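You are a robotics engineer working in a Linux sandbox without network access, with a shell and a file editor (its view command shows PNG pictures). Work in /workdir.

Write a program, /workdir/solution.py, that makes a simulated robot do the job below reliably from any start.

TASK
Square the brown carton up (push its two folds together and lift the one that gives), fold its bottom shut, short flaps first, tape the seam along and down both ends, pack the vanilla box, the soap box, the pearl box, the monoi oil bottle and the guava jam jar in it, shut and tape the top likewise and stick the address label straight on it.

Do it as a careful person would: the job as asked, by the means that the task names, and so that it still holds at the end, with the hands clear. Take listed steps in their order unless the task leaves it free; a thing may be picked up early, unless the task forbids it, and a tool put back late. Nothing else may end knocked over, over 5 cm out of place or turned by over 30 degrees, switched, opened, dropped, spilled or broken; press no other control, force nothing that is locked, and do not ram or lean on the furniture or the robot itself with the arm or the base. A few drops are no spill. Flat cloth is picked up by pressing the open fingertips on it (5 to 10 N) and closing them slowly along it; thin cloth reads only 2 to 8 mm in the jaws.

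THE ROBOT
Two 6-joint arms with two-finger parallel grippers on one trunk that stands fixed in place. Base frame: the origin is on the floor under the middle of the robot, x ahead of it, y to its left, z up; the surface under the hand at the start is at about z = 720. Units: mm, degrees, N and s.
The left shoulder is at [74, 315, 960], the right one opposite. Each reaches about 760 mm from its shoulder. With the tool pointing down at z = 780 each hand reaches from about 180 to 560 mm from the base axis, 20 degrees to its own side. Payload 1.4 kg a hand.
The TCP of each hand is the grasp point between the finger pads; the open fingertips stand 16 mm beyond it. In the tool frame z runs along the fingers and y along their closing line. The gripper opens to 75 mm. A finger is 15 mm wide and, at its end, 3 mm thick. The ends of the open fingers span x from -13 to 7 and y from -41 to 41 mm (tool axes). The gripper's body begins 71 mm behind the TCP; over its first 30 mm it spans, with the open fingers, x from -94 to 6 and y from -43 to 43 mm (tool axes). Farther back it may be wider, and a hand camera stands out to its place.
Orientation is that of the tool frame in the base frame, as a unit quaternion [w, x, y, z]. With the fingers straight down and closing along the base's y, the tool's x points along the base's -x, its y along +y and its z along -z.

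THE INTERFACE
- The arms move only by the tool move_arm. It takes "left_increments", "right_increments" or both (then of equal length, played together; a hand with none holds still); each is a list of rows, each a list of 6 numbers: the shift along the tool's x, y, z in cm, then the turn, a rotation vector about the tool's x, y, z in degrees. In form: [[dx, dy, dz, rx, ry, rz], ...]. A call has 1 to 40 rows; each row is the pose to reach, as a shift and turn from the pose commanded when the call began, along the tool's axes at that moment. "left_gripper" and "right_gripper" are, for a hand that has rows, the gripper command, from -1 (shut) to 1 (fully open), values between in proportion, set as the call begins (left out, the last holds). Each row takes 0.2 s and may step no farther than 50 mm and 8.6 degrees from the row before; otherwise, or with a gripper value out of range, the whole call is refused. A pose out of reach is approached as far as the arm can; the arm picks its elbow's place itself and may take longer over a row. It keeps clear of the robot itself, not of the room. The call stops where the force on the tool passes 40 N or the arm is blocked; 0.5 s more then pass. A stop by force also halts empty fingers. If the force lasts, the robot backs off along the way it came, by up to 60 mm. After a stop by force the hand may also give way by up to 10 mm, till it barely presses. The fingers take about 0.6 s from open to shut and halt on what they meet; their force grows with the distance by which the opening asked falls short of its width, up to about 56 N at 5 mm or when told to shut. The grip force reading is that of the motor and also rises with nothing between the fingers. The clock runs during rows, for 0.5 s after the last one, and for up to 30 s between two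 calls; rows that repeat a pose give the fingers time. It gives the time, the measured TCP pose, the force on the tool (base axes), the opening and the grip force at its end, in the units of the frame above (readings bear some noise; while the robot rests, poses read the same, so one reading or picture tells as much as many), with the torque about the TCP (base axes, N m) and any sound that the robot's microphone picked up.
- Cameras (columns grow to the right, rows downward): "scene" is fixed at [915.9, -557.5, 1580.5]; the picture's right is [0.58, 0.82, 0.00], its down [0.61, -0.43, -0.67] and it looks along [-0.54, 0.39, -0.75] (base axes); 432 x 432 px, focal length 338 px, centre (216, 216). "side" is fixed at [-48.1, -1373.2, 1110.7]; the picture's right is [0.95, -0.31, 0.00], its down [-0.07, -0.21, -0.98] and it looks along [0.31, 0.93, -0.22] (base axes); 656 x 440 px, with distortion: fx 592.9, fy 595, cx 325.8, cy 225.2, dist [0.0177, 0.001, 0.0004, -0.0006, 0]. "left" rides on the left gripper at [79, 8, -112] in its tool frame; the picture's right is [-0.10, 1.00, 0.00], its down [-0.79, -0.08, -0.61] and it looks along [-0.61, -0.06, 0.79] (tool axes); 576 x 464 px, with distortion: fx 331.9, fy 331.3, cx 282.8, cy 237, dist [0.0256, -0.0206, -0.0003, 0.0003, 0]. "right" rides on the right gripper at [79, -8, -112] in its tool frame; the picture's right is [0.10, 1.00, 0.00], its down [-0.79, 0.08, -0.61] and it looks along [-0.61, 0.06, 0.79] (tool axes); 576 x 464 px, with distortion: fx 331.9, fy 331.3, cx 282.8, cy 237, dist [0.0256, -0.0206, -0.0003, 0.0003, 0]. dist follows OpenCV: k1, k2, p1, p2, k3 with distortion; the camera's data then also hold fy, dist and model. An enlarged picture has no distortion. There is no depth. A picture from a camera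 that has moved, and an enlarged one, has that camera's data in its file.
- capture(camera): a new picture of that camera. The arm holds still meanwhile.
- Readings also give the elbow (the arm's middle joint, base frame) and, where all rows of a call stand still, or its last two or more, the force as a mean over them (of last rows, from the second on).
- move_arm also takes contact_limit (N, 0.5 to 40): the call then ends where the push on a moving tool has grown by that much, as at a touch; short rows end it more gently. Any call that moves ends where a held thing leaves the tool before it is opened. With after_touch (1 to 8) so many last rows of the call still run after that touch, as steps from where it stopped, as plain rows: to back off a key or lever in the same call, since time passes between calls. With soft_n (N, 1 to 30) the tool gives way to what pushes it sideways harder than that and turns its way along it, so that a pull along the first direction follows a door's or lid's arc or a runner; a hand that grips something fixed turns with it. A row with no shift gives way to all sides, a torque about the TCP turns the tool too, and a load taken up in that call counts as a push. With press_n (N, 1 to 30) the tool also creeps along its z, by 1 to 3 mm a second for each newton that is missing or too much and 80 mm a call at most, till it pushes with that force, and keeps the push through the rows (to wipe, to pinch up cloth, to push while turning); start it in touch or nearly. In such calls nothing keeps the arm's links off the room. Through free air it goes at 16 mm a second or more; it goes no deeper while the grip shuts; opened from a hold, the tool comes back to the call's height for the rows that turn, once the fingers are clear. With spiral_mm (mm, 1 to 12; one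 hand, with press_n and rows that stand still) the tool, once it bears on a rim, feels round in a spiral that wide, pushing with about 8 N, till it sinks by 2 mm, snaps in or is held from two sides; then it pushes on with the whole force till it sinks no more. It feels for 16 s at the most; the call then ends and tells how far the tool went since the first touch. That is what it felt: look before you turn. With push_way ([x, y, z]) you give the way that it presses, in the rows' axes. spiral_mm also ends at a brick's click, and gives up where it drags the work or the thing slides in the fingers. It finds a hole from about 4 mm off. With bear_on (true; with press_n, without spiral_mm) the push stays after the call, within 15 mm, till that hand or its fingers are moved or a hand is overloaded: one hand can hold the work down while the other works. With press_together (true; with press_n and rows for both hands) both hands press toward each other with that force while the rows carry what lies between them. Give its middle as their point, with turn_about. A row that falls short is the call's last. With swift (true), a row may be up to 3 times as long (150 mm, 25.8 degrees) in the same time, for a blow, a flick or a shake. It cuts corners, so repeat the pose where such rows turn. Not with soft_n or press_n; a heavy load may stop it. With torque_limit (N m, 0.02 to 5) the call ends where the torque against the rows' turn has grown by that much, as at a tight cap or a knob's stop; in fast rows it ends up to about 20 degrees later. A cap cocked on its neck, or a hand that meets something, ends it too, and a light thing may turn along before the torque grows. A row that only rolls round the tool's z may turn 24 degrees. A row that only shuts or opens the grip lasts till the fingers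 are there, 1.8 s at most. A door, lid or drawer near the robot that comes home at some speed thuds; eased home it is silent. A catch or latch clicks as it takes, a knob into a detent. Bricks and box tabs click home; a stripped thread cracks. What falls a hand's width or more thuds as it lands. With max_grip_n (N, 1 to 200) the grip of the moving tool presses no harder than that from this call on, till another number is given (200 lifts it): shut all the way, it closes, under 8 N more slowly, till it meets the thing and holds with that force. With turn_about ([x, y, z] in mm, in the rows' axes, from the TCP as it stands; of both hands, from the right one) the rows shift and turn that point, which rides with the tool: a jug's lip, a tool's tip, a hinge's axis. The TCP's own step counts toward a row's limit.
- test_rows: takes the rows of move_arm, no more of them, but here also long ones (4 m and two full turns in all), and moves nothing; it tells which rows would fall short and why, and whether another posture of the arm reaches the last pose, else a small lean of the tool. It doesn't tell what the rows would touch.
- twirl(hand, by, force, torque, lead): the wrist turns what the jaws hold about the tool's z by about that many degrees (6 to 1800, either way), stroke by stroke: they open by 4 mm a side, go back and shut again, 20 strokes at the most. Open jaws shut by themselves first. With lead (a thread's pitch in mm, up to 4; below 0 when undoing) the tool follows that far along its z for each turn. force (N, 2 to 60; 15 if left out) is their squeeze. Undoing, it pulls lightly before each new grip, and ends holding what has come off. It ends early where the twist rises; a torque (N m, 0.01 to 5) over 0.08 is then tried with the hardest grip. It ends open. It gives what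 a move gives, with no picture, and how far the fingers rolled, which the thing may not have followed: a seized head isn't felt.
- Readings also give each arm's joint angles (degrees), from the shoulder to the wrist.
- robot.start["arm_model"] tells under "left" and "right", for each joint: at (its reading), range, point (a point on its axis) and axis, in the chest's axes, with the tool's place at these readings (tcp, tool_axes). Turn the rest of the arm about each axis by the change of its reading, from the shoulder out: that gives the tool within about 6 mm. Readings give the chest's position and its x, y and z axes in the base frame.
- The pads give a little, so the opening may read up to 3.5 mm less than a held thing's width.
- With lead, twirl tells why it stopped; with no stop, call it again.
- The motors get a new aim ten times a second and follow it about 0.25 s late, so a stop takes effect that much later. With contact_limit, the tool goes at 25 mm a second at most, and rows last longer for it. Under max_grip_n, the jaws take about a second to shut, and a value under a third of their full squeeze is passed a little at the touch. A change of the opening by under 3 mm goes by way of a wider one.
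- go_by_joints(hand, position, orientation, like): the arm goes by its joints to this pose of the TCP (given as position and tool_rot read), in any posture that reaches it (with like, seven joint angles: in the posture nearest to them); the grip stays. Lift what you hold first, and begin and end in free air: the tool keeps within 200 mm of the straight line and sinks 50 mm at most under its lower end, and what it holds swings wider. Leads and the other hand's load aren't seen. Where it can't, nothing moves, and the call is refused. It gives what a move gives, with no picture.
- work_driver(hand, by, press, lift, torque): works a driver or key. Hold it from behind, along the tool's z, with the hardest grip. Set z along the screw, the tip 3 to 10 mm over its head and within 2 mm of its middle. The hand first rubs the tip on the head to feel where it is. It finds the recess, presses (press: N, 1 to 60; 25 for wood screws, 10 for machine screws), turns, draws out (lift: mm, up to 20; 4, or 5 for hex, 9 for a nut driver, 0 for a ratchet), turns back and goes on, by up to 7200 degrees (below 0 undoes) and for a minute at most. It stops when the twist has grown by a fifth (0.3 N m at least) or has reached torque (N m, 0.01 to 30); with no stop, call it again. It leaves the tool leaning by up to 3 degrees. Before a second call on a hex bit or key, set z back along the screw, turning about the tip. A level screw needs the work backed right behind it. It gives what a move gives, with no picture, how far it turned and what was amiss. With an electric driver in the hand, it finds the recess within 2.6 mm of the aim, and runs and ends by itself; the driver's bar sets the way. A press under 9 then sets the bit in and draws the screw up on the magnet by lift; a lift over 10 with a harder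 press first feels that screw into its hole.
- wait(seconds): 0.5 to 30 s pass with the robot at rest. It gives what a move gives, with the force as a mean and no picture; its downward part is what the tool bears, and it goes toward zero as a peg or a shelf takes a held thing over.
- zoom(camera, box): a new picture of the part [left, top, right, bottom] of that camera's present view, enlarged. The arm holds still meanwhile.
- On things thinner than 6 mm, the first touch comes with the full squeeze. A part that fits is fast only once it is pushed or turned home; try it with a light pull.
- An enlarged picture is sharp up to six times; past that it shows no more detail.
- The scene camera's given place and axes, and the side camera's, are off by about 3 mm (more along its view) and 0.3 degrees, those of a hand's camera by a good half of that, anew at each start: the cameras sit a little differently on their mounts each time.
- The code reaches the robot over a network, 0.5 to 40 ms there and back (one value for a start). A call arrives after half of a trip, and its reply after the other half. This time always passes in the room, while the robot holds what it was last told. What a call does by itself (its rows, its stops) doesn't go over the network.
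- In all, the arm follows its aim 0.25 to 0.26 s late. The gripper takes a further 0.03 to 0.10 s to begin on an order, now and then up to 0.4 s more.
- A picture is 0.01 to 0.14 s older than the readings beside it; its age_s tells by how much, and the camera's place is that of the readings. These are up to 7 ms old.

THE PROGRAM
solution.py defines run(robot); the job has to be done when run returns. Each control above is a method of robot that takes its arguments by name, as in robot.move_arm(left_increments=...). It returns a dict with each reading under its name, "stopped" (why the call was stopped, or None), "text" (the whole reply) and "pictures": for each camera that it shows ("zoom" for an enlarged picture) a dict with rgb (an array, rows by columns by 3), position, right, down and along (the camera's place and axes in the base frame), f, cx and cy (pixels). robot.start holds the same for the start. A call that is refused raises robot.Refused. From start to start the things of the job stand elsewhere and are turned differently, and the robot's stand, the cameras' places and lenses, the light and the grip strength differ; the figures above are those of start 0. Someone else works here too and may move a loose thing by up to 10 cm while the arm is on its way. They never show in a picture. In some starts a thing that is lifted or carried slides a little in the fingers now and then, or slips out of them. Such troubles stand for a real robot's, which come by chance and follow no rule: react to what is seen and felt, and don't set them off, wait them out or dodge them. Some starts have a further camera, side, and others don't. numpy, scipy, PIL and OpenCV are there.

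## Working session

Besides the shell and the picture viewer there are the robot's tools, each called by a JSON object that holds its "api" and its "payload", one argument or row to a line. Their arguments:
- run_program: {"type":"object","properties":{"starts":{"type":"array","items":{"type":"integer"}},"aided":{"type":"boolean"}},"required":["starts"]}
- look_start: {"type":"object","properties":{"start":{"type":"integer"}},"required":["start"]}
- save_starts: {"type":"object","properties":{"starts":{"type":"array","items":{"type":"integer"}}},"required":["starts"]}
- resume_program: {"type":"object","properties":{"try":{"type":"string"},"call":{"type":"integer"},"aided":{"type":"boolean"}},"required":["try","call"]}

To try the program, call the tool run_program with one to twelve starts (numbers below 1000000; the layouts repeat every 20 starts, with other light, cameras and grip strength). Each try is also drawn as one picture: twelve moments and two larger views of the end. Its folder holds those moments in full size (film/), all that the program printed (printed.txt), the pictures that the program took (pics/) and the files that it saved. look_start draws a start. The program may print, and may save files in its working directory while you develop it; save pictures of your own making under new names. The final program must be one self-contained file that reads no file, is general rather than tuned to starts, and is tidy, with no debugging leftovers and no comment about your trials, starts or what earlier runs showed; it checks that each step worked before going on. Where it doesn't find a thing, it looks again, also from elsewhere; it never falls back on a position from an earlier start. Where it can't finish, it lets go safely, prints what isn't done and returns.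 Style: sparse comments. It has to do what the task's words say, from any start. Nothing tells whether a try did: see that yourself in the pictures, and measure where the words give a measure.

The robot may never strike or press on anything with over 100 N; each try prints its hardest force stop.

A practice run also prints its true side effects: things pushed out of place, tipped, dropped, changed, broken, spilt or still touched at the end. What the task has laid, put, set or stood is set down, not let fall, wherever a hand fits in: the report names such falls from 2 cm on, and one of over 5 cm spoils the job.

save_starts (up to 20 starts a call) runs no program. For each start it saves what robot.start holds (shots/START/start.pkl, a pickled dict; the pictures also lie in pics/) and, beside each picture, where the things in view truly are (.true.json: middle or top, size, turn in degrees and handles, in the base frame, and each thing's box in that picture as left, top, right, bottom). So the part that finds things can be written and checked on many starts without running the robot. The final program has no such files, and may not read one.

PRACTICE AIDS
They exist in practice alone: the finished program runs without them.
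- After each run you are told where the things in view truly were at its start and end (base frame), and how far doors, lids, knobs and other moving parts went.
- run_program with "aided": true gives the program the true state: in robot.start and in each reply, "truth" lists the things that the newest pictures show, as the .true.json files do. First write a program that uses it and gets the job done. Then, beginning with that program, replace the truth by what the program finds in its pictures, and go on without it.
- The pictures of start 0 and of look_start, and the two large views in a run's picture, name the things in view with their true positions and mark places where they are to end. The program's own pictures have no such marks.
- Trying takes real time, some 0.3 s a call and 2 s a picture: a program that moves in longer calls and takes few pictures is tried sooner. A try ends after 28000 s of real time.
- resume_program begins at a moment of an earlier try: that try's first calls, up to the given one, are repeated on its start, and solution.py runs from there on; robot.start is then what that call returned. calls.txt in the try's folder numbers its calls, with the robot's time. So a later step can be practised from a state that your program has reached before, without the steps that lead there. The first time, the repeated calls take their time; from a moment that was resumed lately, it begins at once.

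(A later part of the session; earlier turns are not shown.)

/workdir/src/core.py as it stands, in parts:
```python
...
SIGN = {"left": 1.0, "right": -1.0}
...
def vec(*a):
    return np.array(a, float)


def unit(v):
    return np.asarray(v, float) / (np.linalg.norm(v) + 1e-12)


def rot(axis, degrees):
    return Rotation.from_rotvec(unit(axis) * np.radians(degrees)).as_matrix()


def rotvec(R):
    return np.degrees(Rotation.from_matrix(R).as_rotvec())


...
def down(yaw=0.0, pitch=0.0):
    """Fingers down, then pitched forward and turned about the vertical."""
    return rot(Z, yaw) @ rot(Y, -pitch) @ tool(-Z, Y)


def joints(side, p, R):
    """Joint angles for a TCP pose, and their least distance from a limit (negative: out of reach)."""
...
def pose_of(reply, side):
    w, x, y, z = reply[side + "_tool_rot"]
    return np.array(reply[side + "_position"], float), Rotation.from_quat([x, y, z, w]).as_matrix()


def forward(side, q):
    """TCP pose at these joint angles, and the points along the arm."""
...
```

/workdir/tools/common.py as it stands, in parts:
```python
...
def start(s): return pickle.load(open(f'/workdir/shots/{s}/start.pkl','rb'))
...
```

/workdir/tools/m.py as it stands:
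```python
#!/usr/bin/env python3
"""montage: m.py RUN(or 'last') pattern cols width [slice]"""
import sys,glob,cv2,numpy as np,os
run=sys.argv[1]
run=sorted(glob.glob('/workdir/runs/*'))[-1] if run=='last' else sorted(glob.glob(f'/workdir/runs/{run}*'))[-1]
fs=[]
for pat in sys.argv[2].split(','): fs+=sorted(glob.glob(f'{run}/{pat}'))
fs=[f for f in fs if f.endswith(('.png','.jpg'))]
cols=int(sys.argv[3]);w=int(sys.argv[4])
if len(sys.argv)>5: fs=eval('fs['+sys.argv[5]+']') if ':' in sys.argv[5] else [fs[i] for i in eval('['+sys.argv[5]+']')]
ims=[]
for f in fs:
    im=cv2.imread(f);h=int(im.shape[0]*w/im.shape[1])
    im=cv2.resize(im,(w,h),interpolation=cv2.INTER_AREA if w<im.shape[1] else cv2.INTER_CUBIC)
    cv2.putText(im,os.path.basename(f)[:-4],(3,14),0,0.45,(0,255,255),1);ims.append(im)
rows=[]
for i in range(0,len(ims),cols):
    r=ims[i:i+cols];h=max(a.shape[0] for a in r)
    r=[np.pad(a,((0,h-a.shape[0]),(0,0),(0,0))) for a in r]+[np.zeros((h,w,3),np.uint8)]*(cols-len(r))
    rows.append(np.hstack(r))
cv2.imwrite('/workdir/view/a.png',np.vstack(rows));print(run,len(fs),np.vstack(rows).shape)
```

{"api": "run_program", "payload": {
  "starts": [0,1,5],
  "aided": true
}}

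```text
start 0: the program crashed; ended at 48 s after 33 calls; force stops 0; side effects: none; picture: runs/004_start0/film.png
truly, at the start (base frame, mm): brown carton middle [405.0, 35.0, 722.0], turned -90.0 degrees; vanilla box middle [488.0, -574.0, 733.0], turned 179.0 degrees; brown carton inside top [355.0, 35.0, 808.0], turned -90.0 degrees; soap box middle [349.0, 301.0, 734.0], turned -39.0 degrees; pearl box middle [313.0, 402.0, 737.0], turned 36.0 degrees; monoi oil bottle middle [242.0, 315.0, 759.0], turned 64.0 degrees; guava jam jar middle [444.0, 419.0, 753.0], turned -56.0 degrees; address label middle [565.0, 295.0, 795.0], turned -90.0 degrees; brown carton back bottom flap middle [306.0, -135.0, 732.0], turned to 0.0 degrees (shut 90.0, open 0.0); brown carton front bottom flap middle [306.0, 35.0, 722.0], turned to 0.0 degrees (shut 90.0, open 0.0); brown carton right bottom flap middle [310.0, -170.0, 725.0], turned to -0.0 degrees (shut 90.0, open 0.0); brown carton left bottom flap middle [310.0, 70.0, 729.0], turned to 0.0 degrees (shut 90.0, open 0.0); brown carton back wall middle [405.0, -135.0, 732.0], turned to 178.0 degrees (shut 90.0, open 0.0); brown carton right wall middle [405.0, -170.0, 725.0], turned to 2.0 degrees (shut 90.0, open 0.0); brown carton left wall middle [405.0, 70.0, 729.0], turned to 2.0 degrees (shut 90.0, open 0.0); brown carton back top flap middle [504.0, -135.0, 732.0], turned to 0.0 degrees (shut 90.0, open 0.0)
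truly, at the end (base frame, mm): brown carton middle [405.0, 35.0, 722.0], turned -90.0 degrees; vanilla box middle [488.0, -574.0, 733.0], turned 179.0 degrees; brown carton inside top [355.0, 35.0, 808.0], turned -90.0 degrees; soap box middle [349.0, 301.0, 734.0], turned -39.0 degrees; pearl box middle [313.0, 402.0, 737.0], turned 36.0 degrees; monoi oil bottle middle [242.0, 315.0, 759.0], turned 64.0 degrees; guava jam jar middle [444.0, 419.0, 753.0], turned -56.0 degrees; address label middle [565.0, 295.0, 795.0], turned -90.0 degrees; brown carton back bottom flap middle [306.0, -135.0, 732.0], turned to 0.0 degrees (shut 90.0, open 0.0); brown carton right bottom flap middle [310.0, -170.0, 725.0], turned to -0.0 degrees (shut 90.0, open 0.0); brown carton front bottom flap middle [306.0, 35.0, 722.0], turned to 0.0 degrees (shut 90.0, open 0.0); brown carton back wall middle [405.0, -135.0, 732.0], turned to 178.0 degrees (shut 90.0, open 0.0); brown carton left bottom flap middle [310.0, 70.0, 729.0], turned to 0.0 degrees (shut 90.0, open 0.0); brown carton right wall middle [405.0, -170.0, 725.0], turned to 2.0 degrees (shut 90.0, open 0.0); brown carton left wall middle [405.0, 70.0, 729.0], turned to 2.0 degrees (shut 90.0, open 0.0); brown carton back top flap middle [504.0, -135.0, 732.0], turned to 0.0 degrees (shut 90.0, open 0.0)
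truly, parts that move: brown carton back bottom flap turns from 90 (shut) to 0 (open) degrees: 0 at the start, 0 to 0 on the way, 0 at the end; brown carton front bottom flap turns from 90 (shut) to 0 (open) degrees: 0 at the start, 0 to 0 on the way, 0 at the end; brown carton right bottom flap turns from 90 (shut) to 0 (open) degrees: -0 at the start, -0 to -0 on the way, -0 at the end; brown carton left bottom flap turns from 90 (shut) to 0 (open) degrees: 0 at the start, 0 to 0 on the way, 0 at the end; brown carton back wall turns from 90 (shut) to 0 (open) degrees: 178 at the start, 178 to 178 on the way, 178 at the end; brown carton right wall turns from 90 (shut) to 0 (open) degrees: 2 at the start, 2 to 2 on the way, 2 at the end; brown carton left wall turns from 90 (shut) to 0 (open) degrees: 2 at the start, 2 to 2 on the way, 2 at the end; brown carton back top flap turns from 90 (shut) to 0 (open) degrees: 0 at the start, 0 to 0 on the way, 0 at the end
 [-43.3 -42.5 165.4  63.6  40.7  90.8] err [ 5.2  0.1 13.6] [ 8.1  6.8 -8.6 -0.2  5.1 -6.9] [0.9, 0.3, 1.1] None
right [ 274.9 -193.5  929.7] [-11.1 -10.7 145.3  29.2  33.5  17.4] err [-8.5 13.7  8.3] [  7.6   2.3  -9.   12.9   5.7 -10.6] [-2.9, 0.3, -0.5] None
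right [ 222.5 -272.3  961.4] [-72.6  -0.5 165.1  77.2  30.7  65. ] err [ 8.7 17.4  4.1] [ 22.1  -6.  -12.1  -3.    1.8  -3.8] [-0.3, -1.5, 1.3] None
right [ 226.5 -301.9  961.3] [  8.7 -76.3 154.2  57.7  84.3 -96.1] err [-12.1  59.1  -4.3] [-56.7  65.8  -1.1  15.  -47.  146.9] [-0.2, -0.7, 0.0] None
right [335.9 -39.6 973.9] [  57.7   18.8   89.1   72.3  108.8 -105.3] err [-121.5 -203.2  -16.9] [-105.7  -29.3   64.     0.4  -71.5  156.2] [-0.2, -0.4, -0.3] None
right [ 325.2  -43.1 1027.9] [ 38.7  10.2  83.3  76.3  92.8 103. ] err [-102.4 -201.2  -72.1] [-85.2 -22.   69.7  -3.7 -55.4 -37.1] [-0.4, -0.3, -0.9] None
right [ 216.8 -222.1  919.4] [-44.5   5.9 164.9  44.6  22.6  45.1] err [  6.  -22.2  36.4] [ -2.  -17.7 -11.9  28.   14.8  20.8] [-0.2, -0.7, -1.3] None
right [ 308.9 -140.3 1071.4] [ 35.9  -9.4  94.1  73.   81.5 -71.5] err [ -24.2  -93.2 -115.3] [-33.9  28.3   3.4  14.  -20.6  36. ] [-1.5, 0.2, -1.0] None
right [ 342.4 -292.   922. ] [-34.1  38.  119.2  70.8  19.1  33.1] err [-181.9   99.9    8.3] [ 16.2 -42.4  30.2  -2.8  25.8  -2.5] [0.8, -0.3, -0.3] None
right [ 346.5 -185.1  910.2] [  0.3   3.3 126.7  45.1  63.2 101.3] err [-234.5   43.1  -30. ] [ 36.7 -29.8  26.6   9.2   8.   -2.8] [1.0, 0.8, 0.7] None
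right [ 250.4 -101.4  905.8] [ 36.8 -17.  140.4  32.7  89.6  80.9] err [-138.4  -40.6  -25.6] [  0.2  -9.5  12.9  21.6 -18.4  17.6] [0.3, -0.2, 0.5] None
right [ 352.  -303.7 1045.7] [-35.7  -0.  119.7  79.   26.5 106.9] err [-240.   161.7 -165.5] [ 72.7 -26.5  33.6 -24.7  44.7  -8.4] [1.3, -0.4, -0.6] None
Traceback (most recent call last):
  File "solution.py", line 121, in run
    r,q1,dq=go(side,p,R);qprev=q;k+=1
            ~~^^^^^^^^^^
  File "solution.py", line 97, in go
    r=robot.move_arm(**{side+'_increments':rows},**kw)
Refused: the rows must be a list of 1 to 40 entries

start 1: the program ran to its end; ended at 127 s after 106 calls; force stops 3, the hardest at 51 N; side effects: none; picture: runs/004_start1/film.png
truly, at the start (base frame, mm): brown carton middle [355.0, -15.0, 722.0], turned -90.0 degrees; vanilla box middle [448.0, -581.0, 733.0], turned 2.0 degrees; brown carton inside top [305.0, -15.0, 808.0], turned -90.0 degrees; soap box middle [385.0, 188.0, 734.0], turned 98.0 degrees; pearl box middle [334.0, 296.0, 737.0], turned 106.0 degrees; monoi oil bottle middle [276.0, 212.0, 759.0], turned -108.0 degrees; guava jam jar middle [409.0, 378.0, 753.0], turned -61.0 degrees; address label middle [515.0, 245.0, 795.0], turned -90.0 degrees; brown carton left bottom flap middle [260.0, 20.0, 729.0], turned to 0.0 degrees (shut 90.0, open 0.0); brown carton front bottom flap middle [256.0, -15.0, 722.0], turned to 0.0 degrees (shut 90.0, open 0.0); brown carton left wall middle [355.0, 20.0, 729.0], turned to 2.0 degrees (shut 90.0, open 0.0); brown carton back bottom flap middle [256.0, -185.0, 732.0], turned to 0.0 degrees (shut 90.0, open 0.0); brown carton back wall middle [355.0, -185.0, 732.0], turned to 178.0 degrees (shut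 90.0, open 0.0); brown carton right bottom flap middle [260.0, -220.0, 725.0], turned to -0.0 degrees (shut 90.0, open 0.0); brown carton left top flap middle [450.0, 20.0, 729.0], turned to 0.0 degrees (shut 90.0, open 0.0); brown carton front top flap middle [454.0, -15.0, 722.0], turned to 0.0 degrees (shut 90.0, open 0.0)
truly, at the end (base frame, mm): brown carton middle [355.0, -15.0, 722.0], turned -90.0 degrees; vanilla box middle [448.0, -581.0, 733.0], turned 2.0 degrees; brown carton inside top [305.0, -15.0, 808.0], turned -90.0 degrees; soap box middle [385.0, 188.0, 734.0], turned 98.0 degrees; pearl box middle [334.0, 297.0, 737.0], turned 106.0 degrees; monoi oil bottle middle [236.0, 213.0, 738.0], turned -51.0 degrees; guava jam jar middle [405.0, 398.0, 743.0], turned 116.0 degrees; address label middle [515.0, 245.0, 795.0], turned -90.0 degrees; brown carton back bottom flap middle [256.0, -185.0, 732.0], turned to 0.0 degrees (shut 90.0, open 0.0); brown carton right bottom flap middle [260.0, -220.0, 725.0], turned to -0.0 degrees (shut 90.0, open 0.0); brown carton left bottom flap middle [260.0, 20.0, 729.0], turned to 0.0 degrees (shut 90.0, open 0.0); brown carton back wall middle [355.0, -185.0, 732.0], turned to 178.0 degrees (shut 90.0, open 0.0); brown carton right wall middle [355.0, -220.0, 725.0], turned to 2.0 degrees (shut 90.0, open 0.0); brown carton left wall middle [355.0, 20.0, 729.0], turned to 2.0 degrees (shut 90.0, open 0.0)
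truly, parts that move: brown carton left bottom flap turns from 90 (shut) to 0 (open) degrees: 0 at the start, 0 to 0 on the way, 0 at the end; brown carton front bottom flap turns from 90 (shut) to 0 (open) degrees: 0 at the start, 0 to 0 on the way, 0 at the end; brown carton left wall turns from 90 (shut) to 0 (open) degrees: 2 at the start, 2 to 2 on the way, 2 at the end; brown carton back bottom flap turns from 90 (shut) to 0 (open) degrees: 0 at the start, 0 to 0 on the way, 0 at the end; brown carton back wall turns from 90 (shut) to 0 (open) degrees: 178 at the start, 178 to 178 on the way, 178 at the end; brown carton right bottom flap turns from 90 (shut) to 0 (open) degrees: -0 at the start, -0 to -0 on the way, -0 at the end; brown carton left top flap turns from 90 (shut) to 0 (open) degrees: 0 at the start, 0 to 0 on the way, 0 at the end; brown carton front top flap turns from 90 (shut) to 0 (open) degrees: 0 at the start, 0 to 0 on the way, 0 at the end
4.6 918. ] [ 79.9  -5.8 136.6  24.2 131.3 -17.9] err [  40.   328.9 -121.3] [-126.2   74.3  -50.    66.9  -81.8  -30.8] [-0.3, 1.2, 1.5] None
left [242.5 112.2 964.9] [ 17.4 -45.7 164.9  10.2  57.8 105.7] err [  21.1  281.3 -168.2] [ -63.7  114.2  -78.3   80.9   -8.3 -154.4] [-0.3, 0.1, 0.3] None
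left [ 427.7  137.1 1023.2] [  1.5  18.   94.1  63.5  41.6 101.8] err [-164.1  256.4 -226.5] [ -47.8   50.5   -7.5   27.6    7.9 -150.5] [-0.3, 0.4, 0.3] None
left [ 271.2  192.8 1004.3] [-15.5   2.2 127.7  79.4  34.2  65. ] err [  -7.6  200.7 -207.6] [ -30.8   66.3  -41.1   11.6   15.3 -113.7] [0.0, -0.2, 1.2] None
left [ 293.8 -110.3  955.2] [ 60.8  35.   64.4  62.2 102.6  48.9] err [ -22.3  472.1 -172. ] [-103.5   12.5   48.1   -2.9  -59.   -96.5] [-0.1, 0.7, -1.0] None
left [ 254.6  169.  1117.7] [-10.8 -38.2 129.8  62.   30.  104.3] err [  41.5  268.7 -341.3] [ -39.   112.1  -57.1   29.5   17.8 -143.5] [-3.2, -6.6, 10.4] None
left [ 230.1 -128.1  969. ] [ 85.6  35.8  74.2  63.9 128.1 -84.5] err [  29.1  536.3 -194.3] [-131.4   10.    34.3   -3.1  -73.6   28.8] [-0.5, 0.0, 0.9] stopped in row 10 (left hand): the force on the tool passed its limit at 47 N (the readings are from after the stop); the commanded pose is now the measured one
left [239.8  53.2 897.8] [ 62.2 -23.4 165.9 -17.   90.4 -78.1] err [  22.8  339.4 -135.3] [-107.9   62.   -44.1   59.3  -39.1   34.5] [-0.1, 1.1, 0.1] None
left [282.1   7.2 968.2] [ 35.8  -2.3 123.2  22.2  62.3  50.4] err [ -20.9  382.8 -205.1] [-81.5  41.   -1.1  20.2 -11.2 -93.1] [0.7, 0.6, 0.5] None
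left [ 244.8   83.2 1019.1] [ 47.2 -14.2 110.3  54.5  86.6   2.5] err [ -23.2  362.7 -212.6] [-101.1   25.4   26.4  -13.2  -26.5  -91.7] [1.8, 2.1, -0.9] None
left [292.8 197.7 922.9] [-17.8  -2.1 156.6  12.   26.   83.4] err [ -20.1  324.  -172.5] [-52.5  86.4 -91.9  78.2  17.3 -75. ] [0.7, 1.9, -0.9] stopped in row 19 (left hand): the force on the tool passed its limit at 51 N (the readings are from after the stop); the commanded pose is now the measured one
left [ 247.7   94.4 1019.7] [ 62.6 -26.5 125.4  42.5 105.6 -40.6] err [  -4.5  344.4 -232.2] [-115.7   38.2   18.1  -11.5  -51.1  -70.1] [1.9, 0.6, -1.2] None
left [320.3 145.7 972.4] [ 24.2 -24.1 134.5  36.   63.9 -95.5] err [ -75.   295.1 -199.7] [-77.6  41.9   6.5  -4.5  -9.4 -21.7] [0.0, -1.4, 0.5] None
left [ 200.  520. 1000.] [-56.1  -2.  101.1  71.9  85.6 -25.8] err [-305.6   60.3 -124.5] [-50.5  33.8  -6.5  -9.1  27.1   5.2] [0.5, -3.2, 0.9] None
230.38150024414062

start 5: the program crashed; ended at 25 s after 13 calls; force stops 0; side effects: none; picture: runs/004_start5/film.png
truly, at the start (base frame, mm): brown carton middle [425.0, 64.0, 722.0], turned -89.0 degrees; vanilla box middle [309.0, -573.0, 733.0], turned 1.0 degrees; brown carton inside top [375.0, 64.0, 808.0], turned -89.0 degrees; soap box middle [406.0, 448.0, 734.0], turned -144.0 degrees; pearl box middle [390.0, 292.0, 737.0], turned 131.0 degrees; monoi oil bottle middle [308.0, 315.0, 759.0], turned -168.0 degrees; guava jam jar middle [274.0, 398.0, 753.0], turned -116.0 degrees; address label middle [532.0, 364.0, 795.0], turned -91.0 degrees; brown carton back bottom flap middle [328.0, -107.0, 732.0], turned to 0.0 degrees (shut 90.0, open 0.0); brown carton front bottom flap middle [326.0, 63.0, 722.0], turned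 to 0.0 degrees (shut 90.0, open 0.0); brown carton right bottom flap middle [332.0, -142.0, 725.0], turned to -0.0 degrees (shut 90.0, open 0.0); brown carton left bottom flap middle [330.0, 98.0, 729.0], turned to 0.0 degrees (shut 90.0, open 0.0); brown carton back wall middle [427.0, -106.0, 732.0], turned to 178.0 degrees (shut 90.0, open 0.0); brown carton right wall middle [427.0, -141.0, 725.0], turned to 2.0 degrees (shut 90.0, open 0.0); brown carton left wall middle [425.0, 99.0, 729.0], turned to 2.0 degrees (shut 90.0, open 0.0); brown carton back top flap middle [526.0, -105.0, 732.0], turned to 0.0 degrees (shut 90.0, open 0.0)
truly, at the end (base frame, mm): brown carton middle [425.0, 64.0, 722.0], turned -89.0 degrees; vanilla box middle [309.0, -573.0, 733.0], turned 1.0 degrees; brown carton inside top [375.0, 64.0, 808.0], turned -89.0 degrees; soap box middle [406.0, 448.0, 734.0], turned -144.0 degrees; pearl box middle [390.0, 292.0, 737.0], turned 131.0 degrees; monoi oil bottle middle [308.0, 315.0, 759.0], turned -168.0 degrees; guava jam jar middle [274.0, 398.0, 753.0], turned -116.0 degrees; address label middle [532.0, 364.0, 795.0], turned -91.0 degrees; brown carton right bottom flap middle [332.0, -142.0, 725.0], turned to -0.0 degrees (shut 90.0, open 0.0); brown carton back bottom flap middle [328.0, -107.0, 732.0], turned to 0.0 degrees (shut 90.0, open 0.0); brown carton right wall middle [427.0, -141.0, 725.0], turned to 2.0 degrees (shut 90.0, open 0.0); brown carton back wall middle [427.0, -106.0, 732.0], turned to 178.0 degrees (shut 90.0, open 0.0); blue tape gun middle [435.0, -401.0, 749.0], turned 17.0 degrees; brown carton left bottom flap middle [330.0, 98.0, 729.0], turned to 0.0 degrees (shut 90.0, open 0.0); brown carton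 left wall middle [425.0, 99.0, 729.0], turned to 2.0 degrees (shut 90.0, open 0.0); label feeder middle [558.0, 364.0, 757.0], turned -91.0 degrees
truly, parts that move: brown carton back bottom flap turns from 90 (shut) to 0 (open) degrees: 0 at the start, 0 to 0 on the way, 0 at the end; brown carton front bottom flap turns from 90 (shut) to 0 (open) degrees: 0 at the start, 0 to 0 on the way, 0 at the end; brown carton right bottom flap turns from 90 (shut) to 0 (open) degrees: -0 at the start, -0 to -0 on the way, -0 at the end; brown carton left bottom flap turns from 90 (shut) to 0 (open) degrees: 0 at the start, 0 to 0 on the way, 0 at the end; brown carton back wall turns from 90 (shut) to 0 (open) degrees: 178 at the start, 178 to 178 on the way, 178 at the end; brown carton right wall turns from 90 (shut) to 0 (open) degrees: 2 at the start, 2 to 2 on the way, 2 at the end; brown carton left wall turns from 90 (shut) to 0 (open) degrees: 2 at the start, 2 to 2 on the way, 2 at the end; brown carton back top flap turns from 90 (shut) to 0 (open) degrees: 0 at the start, 0 to 0 on the way, 0 at the end
right [274.  -60.8 918.7] [ 64.2   1.5 123.4  31.9 126.4  16.2] err [ 0.3  0.5 -1. ] [-0.3  0.8 -1.   1.  -0.7  0.4] [1.5, 2.6, -0.6] None
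right [ 250.2 -212.2  979. ] [-29.8 -40.8 166.5  26.8  21.9  83.9] err [ 0.4 -1.7  0.5] [-0.5  1.2 -1.1  1.7  0.  -2.7] [0.3, -2.5, 0.3] None
right [ 372.5 -234.   964.9] [-19.2  10.8 124.6  48.7  31.1  87.6] err [-2.9 -0.   1.3] [-0.3 -0.6  1.  -0.5 -0.7 -0.3] [-3.0, 1.5, 0.2] None
right [ 240.8 -165.1 1031.6] [ 72.5 -27.8 127.6  59.5 130.6 -44.8] err [0.7 2.5 0.2] [-0.4  0.4 -0.6 -0.3 -0.7  0.2] [0.7, 1.8, 1.6] None
right [332.2 -42.7 924.2] [37.6 24.6 87.2 60.4 83.6 26.5] err [-1.7 -0.6  1.1] [ 0.3 -0.7  0.7 -0.3  0.5 -0.3] [-2.2, -1.1, -0.1] None
right [ 222.5 -272.3  961.4] [-72.6  -0.5 165.1  77.2  30.7  65. ] err [ -3.3  12.6 -22.6] [ 22.2   5.7 -15.7  -4.2  11.3  -8.2] [1.4, -0.3, 0.3] None
Traceback (most recent call last):
  File "solution.py", line 121, in run
    r,q1,dq=go(side,p,R);qprev=q;k+=1
            ~~^^^^^^^^^^
  File "solution.py", line 97, in go
    r=robot.move_arm(**{side+'_increments':rows},**kw)
Refused: the rows must be a list of 1 to 40 entries
```

```bash
cd /workdir
cat > src/exp.py <<'E'
import time,pickle
np.set_printoptions(precision=1,suppress=True,linewidth=200)
LOG=open('log.txt','w')
def log(*a): print(*a,file=LOG,flush=True)
STD=('position','tool_rot','wrist_force','moment','gripper_width','finger_force','joint angles','elbow','chest','clock','allow a turn')
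def extra(r): return [l for l in r['text'].split('\n') if not any(k in l.split(':')[0] for k in STD)]
def run(robot):
    cmd={s:pose_of(robot.start,s) for s in SIGN}
    def gj(side,p,R):
        x,y,z,w=Rotation.from_matrix(R).as_quat()
        t=time.time()
        r=robot.go_by_joints(hand=side,position=list(p),orientation=[w,x,y,z])
        pm,Rm=pose_of(r,side);cmd[side]=(p,R)
        log('gj',r['clock'],time.time()-t,pm-p,rotvec(Rm@R.T),extra(r))
        return r
    def go(side,p,R,**kw):
        p0,R0=cmd[side]
        dp=R0.T@(p-p0); dr=rotvec(R0.T@R)
        n=int(max(1,np.ceil(np.linalg.norm(dp)/40),np.ceil(np.linalg.norm(dr)/8)))
        rows=[[*(dp*k/n/10),*(dr*k/n)] for k in range(1,n+1)]
        log('test',robot.test_rows(**{side+'_increments':rows})['text'])
        t=time.time()
        r=robot.move_arm(**{side+'_increments':rows},**kw)
        cmd[side]=(p,R)
        pm,Rm=pose_of(r,side)
        log('go',r['clock'],time.time()-t,p,joints(side,p,R),'err',pm-p,rotvec(Rm@R.T),r[side+'_wrist_force'],extra(r))
        return r
    gj('right',vec(400,-300,900),down(0,0))
    go('right',vec(400,-300,900),down(0,0))
    go('right',vec(450,-330,900),down(0,-25))
    gj('right',vec(450,-330,900),down(0,-5))
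    gj('right',vec(450,-330,901),down(0,-5))
    go('right',vec(150,-100,900),down(0,0))
    gj('right',vec(350,-100,900),down(0,0))
    go('right',vec(350,-100,750),down(0,0))
    r=go('right',vec(350,-100,720),down(0,0),contact_limit=5)
    log(r['text'])
    cmd['right']=pose_of(r,'right')
    r=robot.wait(seconds=1);log(r['text'])
    for k in range(6):
        go('right',cmd['right'][0]-vec(0,0,4),cmd['right'][1])
    go('right',vec(350,-100,800),down(0,0))
    r=go('right',vec(350,-100,760),down(0,0))
    r=go('right',vec(350,-100,760),down(0,0),press_n=10)
    log(r['text'])
    r=robot.wait(seconds=1);log(r['text'])
E
cat src/core.py src/exp.py > solution.py
```

```text
(no output)
```

{"api": "run_program", "payload": {
  "starts": [0]
}}

```text
start 0: the program ran to its end; ended at 21 s after 34 calls; force stops 0; side effects: none; picture: runs/005_start0/film.png
truly, at the start (base frame, mm): brown carton middle [405.0, 35.0, 722.0], turned -90.0 degrees; vanilla box middle [488.0, -574.0, 733.0], turned 179.0 degrees; brown carton inside top [355.0, 35.0, 808.0], turned -90.0 degrees; soap box middle [349.0, 301.0, 734.0], turned -39.0 degrees; pearl box middle [313.0, 402.0, 737.0], turned 36.0 degrees; monoi oil bottle middle [242.0, 315.0, 759.0], turned 64.0 degrees; guava jam jar middle [444.0, 419.0, 753.0], turned -56.0 degrees; address label middle [565.0, 295.0, 795.0], turned -90.0 degrees; brown carton back bottom flap middle [306.0, -135.0, 732.0], turned to 0.0 degrees (shut 90.0, open 0.0); brown carton front bottom flap middle [306.0, 35.0, 722.0], turned to 0.0 degrees (shut 90.0, open 0.0); brown carton right bottom flap middle [310.0, -170.0, 725.0], turned to -0.0 degrees (shut 90.0, open 0.0); brown carton left bottom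 flap middle [310.0, 70.0, 729.0], turned to 0.0 degrees (shut 90.0, open 0.0); brown carton back wall middle [405.0, -135.0, 732.0], turned to 178.0 degrees (shut 90.0, open 0.0); brown carton right wall middle [405.0, -170.0, 725.0], turned to 2.0 degrees (shut 90.0, open 0.0); brown carton left wall middle [405.0, 70.0, 729.0], turned to 2.0 degrees (shut 90.0, open 0.0); brown carton back top flap middle [504.0, -135.0, 732.0], turned to 0.0 degrees (shut 90.0, open 0.0)
truly, at the end (base frame, mm): brown carton middle [405.0, 35.0, 722.0], turned -90.0 degrees; vanilla box middle [488.0, -574.0, 733.0], turned 179.0 degrees; brown carton inside top [355.0, 35.0, 808.0], turned -90.0 degrees; soap box middle [349.0, 301.0, 734.0], turned -39.0 degrees; pearl box middle [313.0, 402.0, 737.0], turned 36.0 degrees; monoi oil bottle middle [242.0, 315.0, 759.0], turned 64.0 degrees; guava jam jar middle [444.0, 419.0, 753.0], turned -56.0 degrees; address label middle [565.0, 295.0, 795.0], turned -90.0 degrees; brown carton back bottom flap middle [306.0, -135.0, 732.0], turned to 0.0 degrees (shut 90.0, open 0.0); brown carton back wall middle [405.0, -135.0, 732.0], turned to 178.0 degrees (shut 90.0, open 0.0); brown carton right bottom flap middle [310.0, -170.0, 725.0], turned to -0.0 degrees (shut 90.0, open 0.0); brown carton right wall middle [405.0, -170.0, 725.0], turned to 2.0 degrees (shut 90.0, open 0.0); brown carton front bottom flap middle [306.0, 35.0, 722.0], turned to 0.1 degrees (shut 90.0, open 0.0); brown carton back top flap middle [504.0, -135.0, 732.0], turned to 0.0 degrees (shut 90.0, open 0.0); brown carton left bottom flap middle [310.0, 70.0, 729.0], turned to 0.0 degrees (shut 90.0, open 0.0); brown carton left wall middle [405.0, 70.0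, 729.0], turned to 2.0 degrees (shut 90.0, open 0.0)
truly, parts that move: brown carton back bottom flap turns from 90 (shut) to 0 (open) degrees: 0 at the start, 0 to 0 on the way, 0 at the end; brown carton front bottom flap turns from 90 (shut) to 0 (open) degrees: 0 at the start, 0 to 0.1 on the way, 0.1 at the end; brown carton right bottom flap turns from 90 (shut) to 0 (open) degrees: -0 at the start, -0 to -0 on the way, -0 at the end; brown carton left bottom flap turns from 90 (shut) to 0 (open) degrees: 0 at the start, 0 to 0 on the way, 0 at the end; brown carton back wall turns from 90 (shut) to 0 (open) degrees: 178 at the start, 178 to 178 on the way, 178 at the end; brown carton right wall turns from 90 (shut) to 0 (open) degrees: 2 at the start, 2 to 2 on the way, 2 at the end; brown carton left wall turns from 90 (shut) to 0 (open) degrees: 2 at the start, 2 to 2 on the way, 2 at the end; brown carton back top flap turns from 90 (shut) to 0 (open) degrees: 0 at the start, 0 to 0 on the way, 0 at the end
```

```bash
cd /workdir; grep -v -E '^(left_|chest|right_elbow|right joints|right_finger|right_gripper|right_tool_rot|right_joint)' $(ls -d runs/* | tail -1)/log.txt | cut -c1-420
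```

```text
gj 1.3 0.9549469947814941 [ 3.  -2.5  5.8] [-0.6 -1.1 -0.3] []
test every row is in reach
go 2.0 0.5065269470214844 [ 400. -300.  900.] (array([ 0. , 26.6, 90. , 63.4, 90. ,  0. ]), np.float64(24.553129661513374)) err [ 2.9 -2.8  5.8] [-0.6 -1.1 -0.5] [0.4, 0.1, 0.6] ['left_mean force: [0.2, -0.03, 0.18]', 'right_mean force: [-0.31, 0.1, 0.61]']
test right hand would fall short: row 3, 4 (row 3: joint 4 at its end (1 is at the shoulder); short by 10.0 mm and 4.0 degrees; no clear posture reaches the last pose from here; it does with the tool turned by [0.0, -15.0, 0.0] degrees about the base axes)
go 3.1 0.6789908409118652 [ 450. -330.  900.] (array([ -3.4,  74.8,  13.8, 116.4,  91.4,  -3.1]), np.float64(-28.399010480870416)) err [-20.2  14.8   2.3] [ -0.3 -11.7  -0.2] [-2.9, 0.5, -0.3] ['right hand out of reach, approached as far as the arm can: row 3 (row 3: joint 4 at its end (1 is at the shoulder); short by 11.0 mm and 4.0 degrees)']
gj 3.9 0.5661437511444092 [-2.7  1.6 -6.9] [-0.1  1.8 -0.2] []
gj 4.6 0.4724159240722656 [-2.4  1.  -7. ] [-0.2  1.5 -0.2] []
test every row is in reach
go 7.3 1.8410828113555908 [ 150. -100.  900.] (array([ 56.2,  -3.8, 126.8,  57. ,  90. ,  56.2]), np.float64(31.00217634476077)) err [-1.8  0.   2.1] [-0.2  0.8  0.2] [0.4, 0.7, 1.1] []
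gj 8.5 3.054762125015259 [0.  2.  1.6] [ 0.7 -0.6 -0.3] []
test every row is in reach
go 9.8 0.9598329067230225 [ 350. -100.  750.] (array([ 30.9,  42.4, 102. ,  35.5,  90. ,  30.9]), np.float64(52.480463184015655)) err [1.7 2.8 5.6] [ 0.5 -0.3 -0.5] [0.1, -0.4, 0.9] []
test every row is in reach
go 10.9 1.0850765705108643 [ 350. -100.  720.] (array([ 30.9,  46.9, 102.4,  30.7,  90. ,  30.9]), np.float64(57.33063900357391)) err [ 0.9  3.7 30.4] [ 0.5 -0.2 -0.5] [-0.7, 0.3, 0.0] ["stopped in row 1 (right hand): the force on the tool changed by as much as was asked; the commanded pose now lies on the row's line, as far along as the tool got"]
clock: 10.9
right_position: [350.9, -96.3, 750.4]
right_wrist_force: [-0.7, 0.3, 0.0]
right_moment: [0.04, 0.02, -0.04]
stopped in row 1 (right hand): the force on the tool changed by as much as was asked; the commanded pose now lies on the row's line, as far along as the tool got
clock: 12.4
right_position: [350.9, -96.3, 750.4]
right_wrist_force: [-0.4, -0.6, 0.8]
right_mean force: [-0.08, -0.31, 0.22]
right_moment: [-0.03, -0.03, -0.02]
test every row is in reach
go 13.2 0.805830717086792 [350.9 -96.3 746.4] (array([ 31.2,  43. , 101.9,  34.6,  89.7,  31.6]), np.float64(53.383914142385926)) err [0.3 0.  3.6] [ 0.1 -0.1 -0. ] [-0.7, -0.1, 2.2] []
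test every row is in reach
go 13.9 0.7919979095458984 [350.9 -96.3 742.4] (array([ 31.2,  43.6, 102. ,  34. ,  89.7,  31.6]), np.float64(54.04527541977163)) err [0.  0.  7.2] [ 0.1 -0.1 -0. ] [-0.5, -2.0, 4.3] []
test every row is in reach
go 14.6 1.011686086654663 [350.9 -96.3 738.4] (array([ 31.2,  44.2, 102.1,  33.3,  89.7,  31.6]), np.float64(54.70026793386563)) err [-0.1  0.1 11. ] [ 0.1 -0.1 -0. ] [-1.0, -0.7, 5.6] []
test every row is in reach
go 15.3 0.9573328495025635 [350.9 -96.3 734.4] (array([ 31.2,  44.8, 102.1,  32.7,  89.7,  31.6]), np.float64(55.34874940775295)) err [ 0.   0.  14.7] [ 0.1 -0.   0. ] [-1.5, -2.9, 7.0] []
test every row is in reach
go 16.0 1.0115129947662354 [350.9 -96.3 730.4] (array([ 31.2,  45.4, 102.2,  32. ,  89.7,  31.6]), np.float64(55.99057661887651)) err [-0.1 -0.1 18.3] [ 0.1 -0.   0. ] [-1.0, -2.0, 9.3] []
test every row is in reach
go 16.8 0.8143894672393799 [350.9 -96.3 726.4] (array([ 31.2,  46. , 102.2,  31.4,  89.7,  31.6]), np.float64(56.6256056241222)) err [-0.3  0.2 21.9] [0.2 0.1 0.1] [-2.3, -3.7, 12.3] []
test every row is in reach
go 17.7 1.0563688278198242 [ 350. -100.  800.] (array([30.9, 36. , 99.7, 44.3, 90. , 30.9]), np.float64(43.66083377511308)) err [-5.8 -1.7 -7.9] [-0.1  0.8 -0.3] [0.9, 0.5, -2.0] []
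test every row is in reach
go 18.4 0.6545424461364746 [ 350. -100.  760.] (array([ 30.9,  41. , 101.7,  37.2,  90. ,  30.9]), np.float64(50.78449410178501)) err [4.1 4.5 8.3] [ 1.  -0.9 -0.3] [-0.5, 0.3, 1.9] []
test every row is in reach
go 19.1 0.6561241149902344 [ 350. -100.  760.] (array([ 30.9,  41. , 101.7,  37.2,  90. ,  30.9]), np.float64(50.78449410178501)) err [1.4 3.3 3.2] [ 0.7 -0.3 -0.2] [-0.1, -0.3, 0.3] []
clock: 19.1
right_position: [351.4, -96.7, 763.2]
right_wrist_force: [-0.1, -0.3, 0.3]
right_moment: [0.0, 0.1, -0.02]
clock: 20.6
right_position: [351.3, -96.8, 763.1]
right_wrist_force: [-0.1, -0.7, 1.3]
right_mean force: [0.08, 0.22, 0.86]
right_moment: [0.0, 0.02, -0.04]
```

```bash
cd /workdir
python3 - <<'E'
s=open('src/exp.py').read()
s=s[:s.index("def run(robot)")]+'''
def run(robot):
    T={t['name']:t for t in robot.start['truth']}
    t=T['brown carton'];c=np.array(t['centre'])+rot(Z,t['yaw']+90)@vec(0,-85,0)
    rng=np.random.default_rng(int(c[0]))
    data=[]
    def gj(side,p,R):
        x,y,z,w=Rotation.from_matrix(R).as_quat()
        return robot.go_by_joints(hand=side,position=list(p),orientation=[w,x,y,z])
    for side in ['right','left']:
        s=SIGN[side]
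        qprev=joints(side,*pose_of(robot.start,side))[0]
        k=0
        while k<28:
            q=rng.uniform([-20,-30,30,-60,45,-100],[80,70,140,84,135,100])
            p,R,pts=forward(side,q)
            if not(900<p[2]<1200 and 200<p[0]<c[0]+80 and -200<s*p[1]<450): continue
            cp=p+R@vec(79,8*s,-112);al=R@unit(vec(-0.35,0,0.95))
            d=c-cp
            if np.linalg.norm(d)<330 or al@unit(d)<np.cos(np.radians(14)) or unit(d)[2]>-0.6 or cp[0]<150: continue
            if min(forward(side,qprev+(q-qprev)*u)[0][2] for u in np.linspace(0,1,8))<870: continue
            if max(forward(side,qprev+(q-qprev)*u)[0][0] for u in np.linspace(0,1,8))>c[0]+130: continue
            try: r=gj(side,p,R)
            except robot.Refused as e:
                log('refused',q,e);continue
            qm=np.delete(r[side+'_joint angles'],2)
            log(side,q,qm-q,np.sign(q-qprev),extra(r))
            k+=1
            pic=robot.capture(camera=side)['pictures'][side]
            data.append((side,qm,q,qprev,pose_of(r,side),pic));qprev=q
        gj(side,vec(200,520*s,1000),down(30*s,10))
    pickle.dump((t,data),open('cal.pkl','wb'))
'''
open('src/exp.py','w').write(s)
E
cat src/core.py src/exp.py > solution.py
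```

```text
(no output)
```

{"api": "run_program", "payload": {
  "starts": [0,1,5],
  "aided": true
}}

```text
start 0: the program ran to its end; ended at 77 s after 114 calls; force stops 0; side effects: none; picture: runs/006_start0/film.png
truly, at the start (base frame, mm): brown carton middle [405.0, 35.0, 722.0], turned -90.0 degrees; vanilla box middle [488.0, -574.0, 733.0], turned 179.0 degrees; brown carton inside top [355.0, 35.0, 808.0], turned -90.0 degrees; soap box middle [349.0, 301.0, 734.0], turned -39.0 degrees; pearl box middle [313.0, 402.0, 737.0], turned 36.0 degrees; monoi oil bottle middle [242.0, 315.0, 759.0], turned 64.0 degrees; guava jam jar middle [444.0, 419.0, 753.0], turned -56.0 degrees; address label middle [565.0, 295.0, 795.0], turned -90.0 degrees; brown carton back bottom flap middle [306.0, -135.0, 732.0], turned to 0.0 degrees (shut 90.0, open 0.0); brown carton front bottom flap middle [306.0, 35.0, 722.0], turned to 0.0 degrees (shut 90.0, open 0.0); brown carton right bottom flap middle [310.0, -170.0, 725.0], turned to -0.0 degrees (shut 90.0, open 0.0); brown carton left bottom flap middle [310.0, 70.0, 729.0], turned to 0.0 degrees (shut 90.0, open 0.0); brown carton back wall middle [405.0, -135.0, 732.0], turned to 178.0 degrees (shut 90.0, open 0.0); brown carton right wall middle [405.0, -170.0, 725.0], turned to 2.0 degrees (shut 90.0, open 0.0); brown carton left wall middle [405.0, 70.0, 729.0], turned to 2.0 degrees (shut 90.0, open 0.0); brown carton back top flap middle [504.0, -135.0, 732.0], turned to 0.0 degrees (shut 90.0, open 0.0)
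truly, at the end (base frame, mm): brown carton middle [405.0, 35.0, 722.0], turned -90.0 degrees; vanilla box middle [488.0, -574.0, 733.0], turned 179.0 degrees; brown carton inside top [355.0, 35.0, 808.0], turned -90.0 degrees; soap box middle [349.0, 301.0, 734.0], turned -39.0 degrees; pearl box middle [313.0, 402.0, 737.0], turned 36.0 degrees; monoi oil bottle middle [242.0, 315.0, 759.0], turned 64.0 degrees; guava jam jar middle [444.0, 419.0, 753.0], turned -56.0 degrees; address label middle [565.0, 295.0, 795.0], turned -90.0 degrees; blue tape gun middle [424.0, -371.0, 749.0], turned 10.0 degrees
truly, parts that move: brown carton back bottom flap turns from 90 (shut) to 0 (open) degrees: 0 at the start, 0 to 0 on the way, 0 at the end; brown carton front bottom flap turns from 90 (shut) to 0 (open) degrees: 0 at the start, 0 to 0 on the way, 0 at the end; brown carton right bottom flap turns from 90 (shut) to 0 (open) degrees: -0 at the start, -0 to -0 on the way, -0 at the end; brown carton left bottom flap turns from 90 (shut) to 0 (open) degrees: 0 at the start, 0 to 0 on the way, 0 at the end; brown carton back wall turns from 90 (shut) to 0 (open) degrees: 178 at the start, 178 to 178 on the way, 178 at the end; brown carton right wall turns from 90 (shut) to 0 (open) degrees: 2 at the start, 2 to 2 on the way, 2 at the end; brown carton left wall turns from 90 (shut) to 0 (open) degrees: 2 at the start, 2 to 2 on the way, 2 at the end; brown carton back top flap turns from 90 (shut) to 0 (open) degrees: 0 at the start, 0 to 0 on the way, 0 at the end

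start 1: the program ran to its end; ended at 82 s after 114 calls; force stops 0; side effects: none; picture: runs/006_start1/film.png
truly, at the start (base frame, mm): brown carton middle [355.0, -15.0, 722.0], turned -90.0 degrees; vanilla box middle [448.0, -581.0, 733.0], turned 2.0 degrees; brown carton inside top [305.0, -15.0, 808.0], turned -90.0 degrees; soap box middle [385.0, 188.0, 734.0], turned 98.0 degrees; pearl box middle [334.0, 296.0, 737.0], turned 106.0 degrees; monoi oil bottle middle [276.0, 212.0, 759.0], turned -108.0 degrees; guava jam jar middle [409.0, 378.0, 753.0], turned -61.0 degrees; address label middle [515.0, 245.0, 795.0], turned -90.0 degrees; brown carton left bottom flap middle [260.0, 20.0, 729.0], turned to 0.0 degrees (shut 90.0, open 0.0); brown carton front bottom flap middle [256.0, -15.0, 722.0], turned to 0.0 degrees (shut 90.0, open 0.0); brown carton left wall middle [355.0, 20.0, 729.0], turned to 2.0 degrees (shut 90.0, open 0.0); brown carton back bottom flap middle [256.0, -185.0, 732.0], turned to 0.0 degrees (shut 90.0, open 0.0); brown carton back wall middle [355.0, -185.0, 732.0], turned to 178.0 degrees (shut 90.0, open 0.0); brown carton right bottom flap middle [260.0, -220.0, 725.0], turned to -0.0 degrees (shut 90.0, open 0.0); brown carton left top flap middle [450.0, 20.0, 729.0], turned to 0.0 degrees (shut 90.0, open 0.0); brown carton front top flap middle [454.0, -15.0, 722.0], turned to 0.0 degrees (shut 90.0, open 0.0)
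truly, at the end (base frame, mm): brown carton middle [355.0, -15.0, 722.0], turned -90.0 degrees; vanilla box middle [448.0, -581.0, 733.0], turned 2.0 degrees; brown carton inside top [305.0, -15.0, 808.0], turned -90.0 degrees; soap box middle [385.0, 188.0, 734.0], turned 98.0 degrees; pearl box middle [334.0, 296.0, 737.0], turned 106.0 degrees; monoi oil bottle middle [276.0, 212.0, 759.0], turned -108.0 degrees; guava jam jar middle [409.0, 378.0, 753.0], turned -61.0 degrees; address label middle [515.0, 245.0, 795.0], turned -90.0 degrees; blue tape gun middle [374.0, -421.0, 749.0], turned 10.0 degrees; brown carton right bottom flap middle [260.0, -220.0, 725.0], turned to -0.0 degrees (shut 90.0, open 0.0); brown carton back bottom flap middle [256.0, -185.0, 732.0], turned to 0.0 degrees (shut 90.0, open 0.0); brown carton right wall middle [355.0, -220.0, 725.0], turned to 2.0 degrees (shut 90.0, open 0.0)
truly, parts that move: brown carton left bottom flap turns from 90 (shut) to 0 (open) degrees: 0 at the start, 0 to 0 on the way, 0 at the end; brown carton front bottom flap turns from 90 (shut) to 0 (open) degrees: 0 at the start, 0 to 0 on the way, 0 at the end; brown carton left wall turns from 90 (shut) to 0 (open) degrees: 2 at the start, 2 to 2 on the way, 2 at the end; brown carton back bottom flap turns from 90 (shut) to 0 (open) degrees: 0 at the start, 0 to 0 on the way, 0 at the end; brown carton back wall turns from 90 (shut) to 0 (open) degrees: 178 at the start, 178 to 178 on the way, 178 at the end; brown carton right bottom flap turns from 90 (shut) to 0 (open) degrees: -0 at the start, -0 to -0 on the way, -0 at the end; brown carton left top flap turns from 90 (shut) to 0 (open) degrees: 0 at the start, 0 to 0 on the way, 0 at the end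; brown carton front top flap turns from 90 (shut) to 0 (open) degrees: 0 at the start, 0 to 0 on the way, 0 at the end

start 5: the program ran to its end; ended at 83 s after 114 calls; force stops 0; side effects: none; picture: runs/006_start5/film.png
truly, at the start (base frame, mm): brown carton middle [425.0, 64.0, 722.0], turned -89.0 degrees; vanilla box middle [309.0, -573.0, 733.0], turned 1.0 degrees; brown carton inside top [375.0, 64.0, 808.0], turned -89.0 degrees; soap box middle [406.0, 448.0, 734.0], turned -144.0 degrees; pearl box middle [390.0, 292.0, 737.0], turned 131.0 degrees; monoi oil bottle middle [308.0, 315.0, 759.0], turned -168.0 degrees; guava jam jar middle [274.0, 398.0, 753.0], turned -116.0 degrees; address label middle [532.0, 364.0, 795.0], turned -91.0 degrees; brown carton back bottom flap middle [328.0, -107.0, 732.0], turned to 0.0 degrees (shut 90.0, open 0.0); brown carton front bottom flap middle [326.0, 63.0, 722.0], turned to 0.0 degrees (shut 90.0, open 0.0); brown carton right bottom flap middle [332.0, -142.0, 725.0], turned to -0.0 degrees (shut 90.0, open 0.0); brown carton left bottom flap middle [330.0, 98.0, 729.0], turned to 0.0 degrees (shut 90.0, open 0.0); brown carton back wall middle [427.0, -106.0, 732.0], turned to 178.0 degrees (shut 90.0, open 0.0); brown carton right wall middle [427.0, -141.0, 725.0], turned to 2.0 degrees (shut 90.0, open 0.0); brown carton left wall middle [425.0, 99.0, 729.0], turned to 2.0 degrees (shut 90.0, open 0.0); brown carton back top flap middle [526.0, -105.0, 732.0], turned to 0.0 degrees (shut 90.0, open 0.0)
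truly, at the end (base frame, mm): vanilla box middle [309.0, -573.0, 733.0], turned 1.0 degrees; brown carton inside top [375.0, 64.0, 808.0], turned -89.0 degrees; soap box middle [406.0, 448.0, 734.0], turned -144.0 degrees; pearl box middle [390.0, 292.0, 737.0], turned 131.0 degrees; monoi oil bottle middle [308.0, 315.0, 759.0], turned -168.0 degrees; guava jam jar middle [274.0, 398.0, 753.0], turned -116.0 degrees; address label middle [532.0, 364.0, 795.0], turned -91.0 degrees; blue tape gun middle [435.0, -401.0, 749.0], turned 17.0 degrees
truly, parts that move: brown carton back bottom flap turns from 90 (shut) to 0 (open) degrees: 0 at the start, 0 to 0 on the way, 0 at the end; brown carton front bottom flap turns from 90 (shut) to 0 (open) degrees: 0 at the start, 0 to 0 on the way, 0 at the end; brown carton right bottom flap turns from 90 (shut) to 0 (open) degrees: -0 at the start, -0 to -0 on the way, -0 at the end; brown carton left bottom flap turns from 90 (shut) to 0 (open) degrees: 0 at the start, 0 to 0 on the way, 0 at the end; brown carton back wall turns from 90 (shut) to 0 (open) degrees: 178 at the start, 178 to 178 on the way, 178 at the end; brown carton right wall turns from 90 (shut) to 0 (open) degrees: 2 at the start, 2 to 2 on the way, 2 at the end; brown carton left wall turns from 90 (shut) to 0 (open) degrees: 2 at the start, 2 to 2 on the way, 2 at the end; brown carton back top flap turns from 90 (shut) to 0 (open) degrees: 0 at the start, 0 to 0 on the way, 0 at the end
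```

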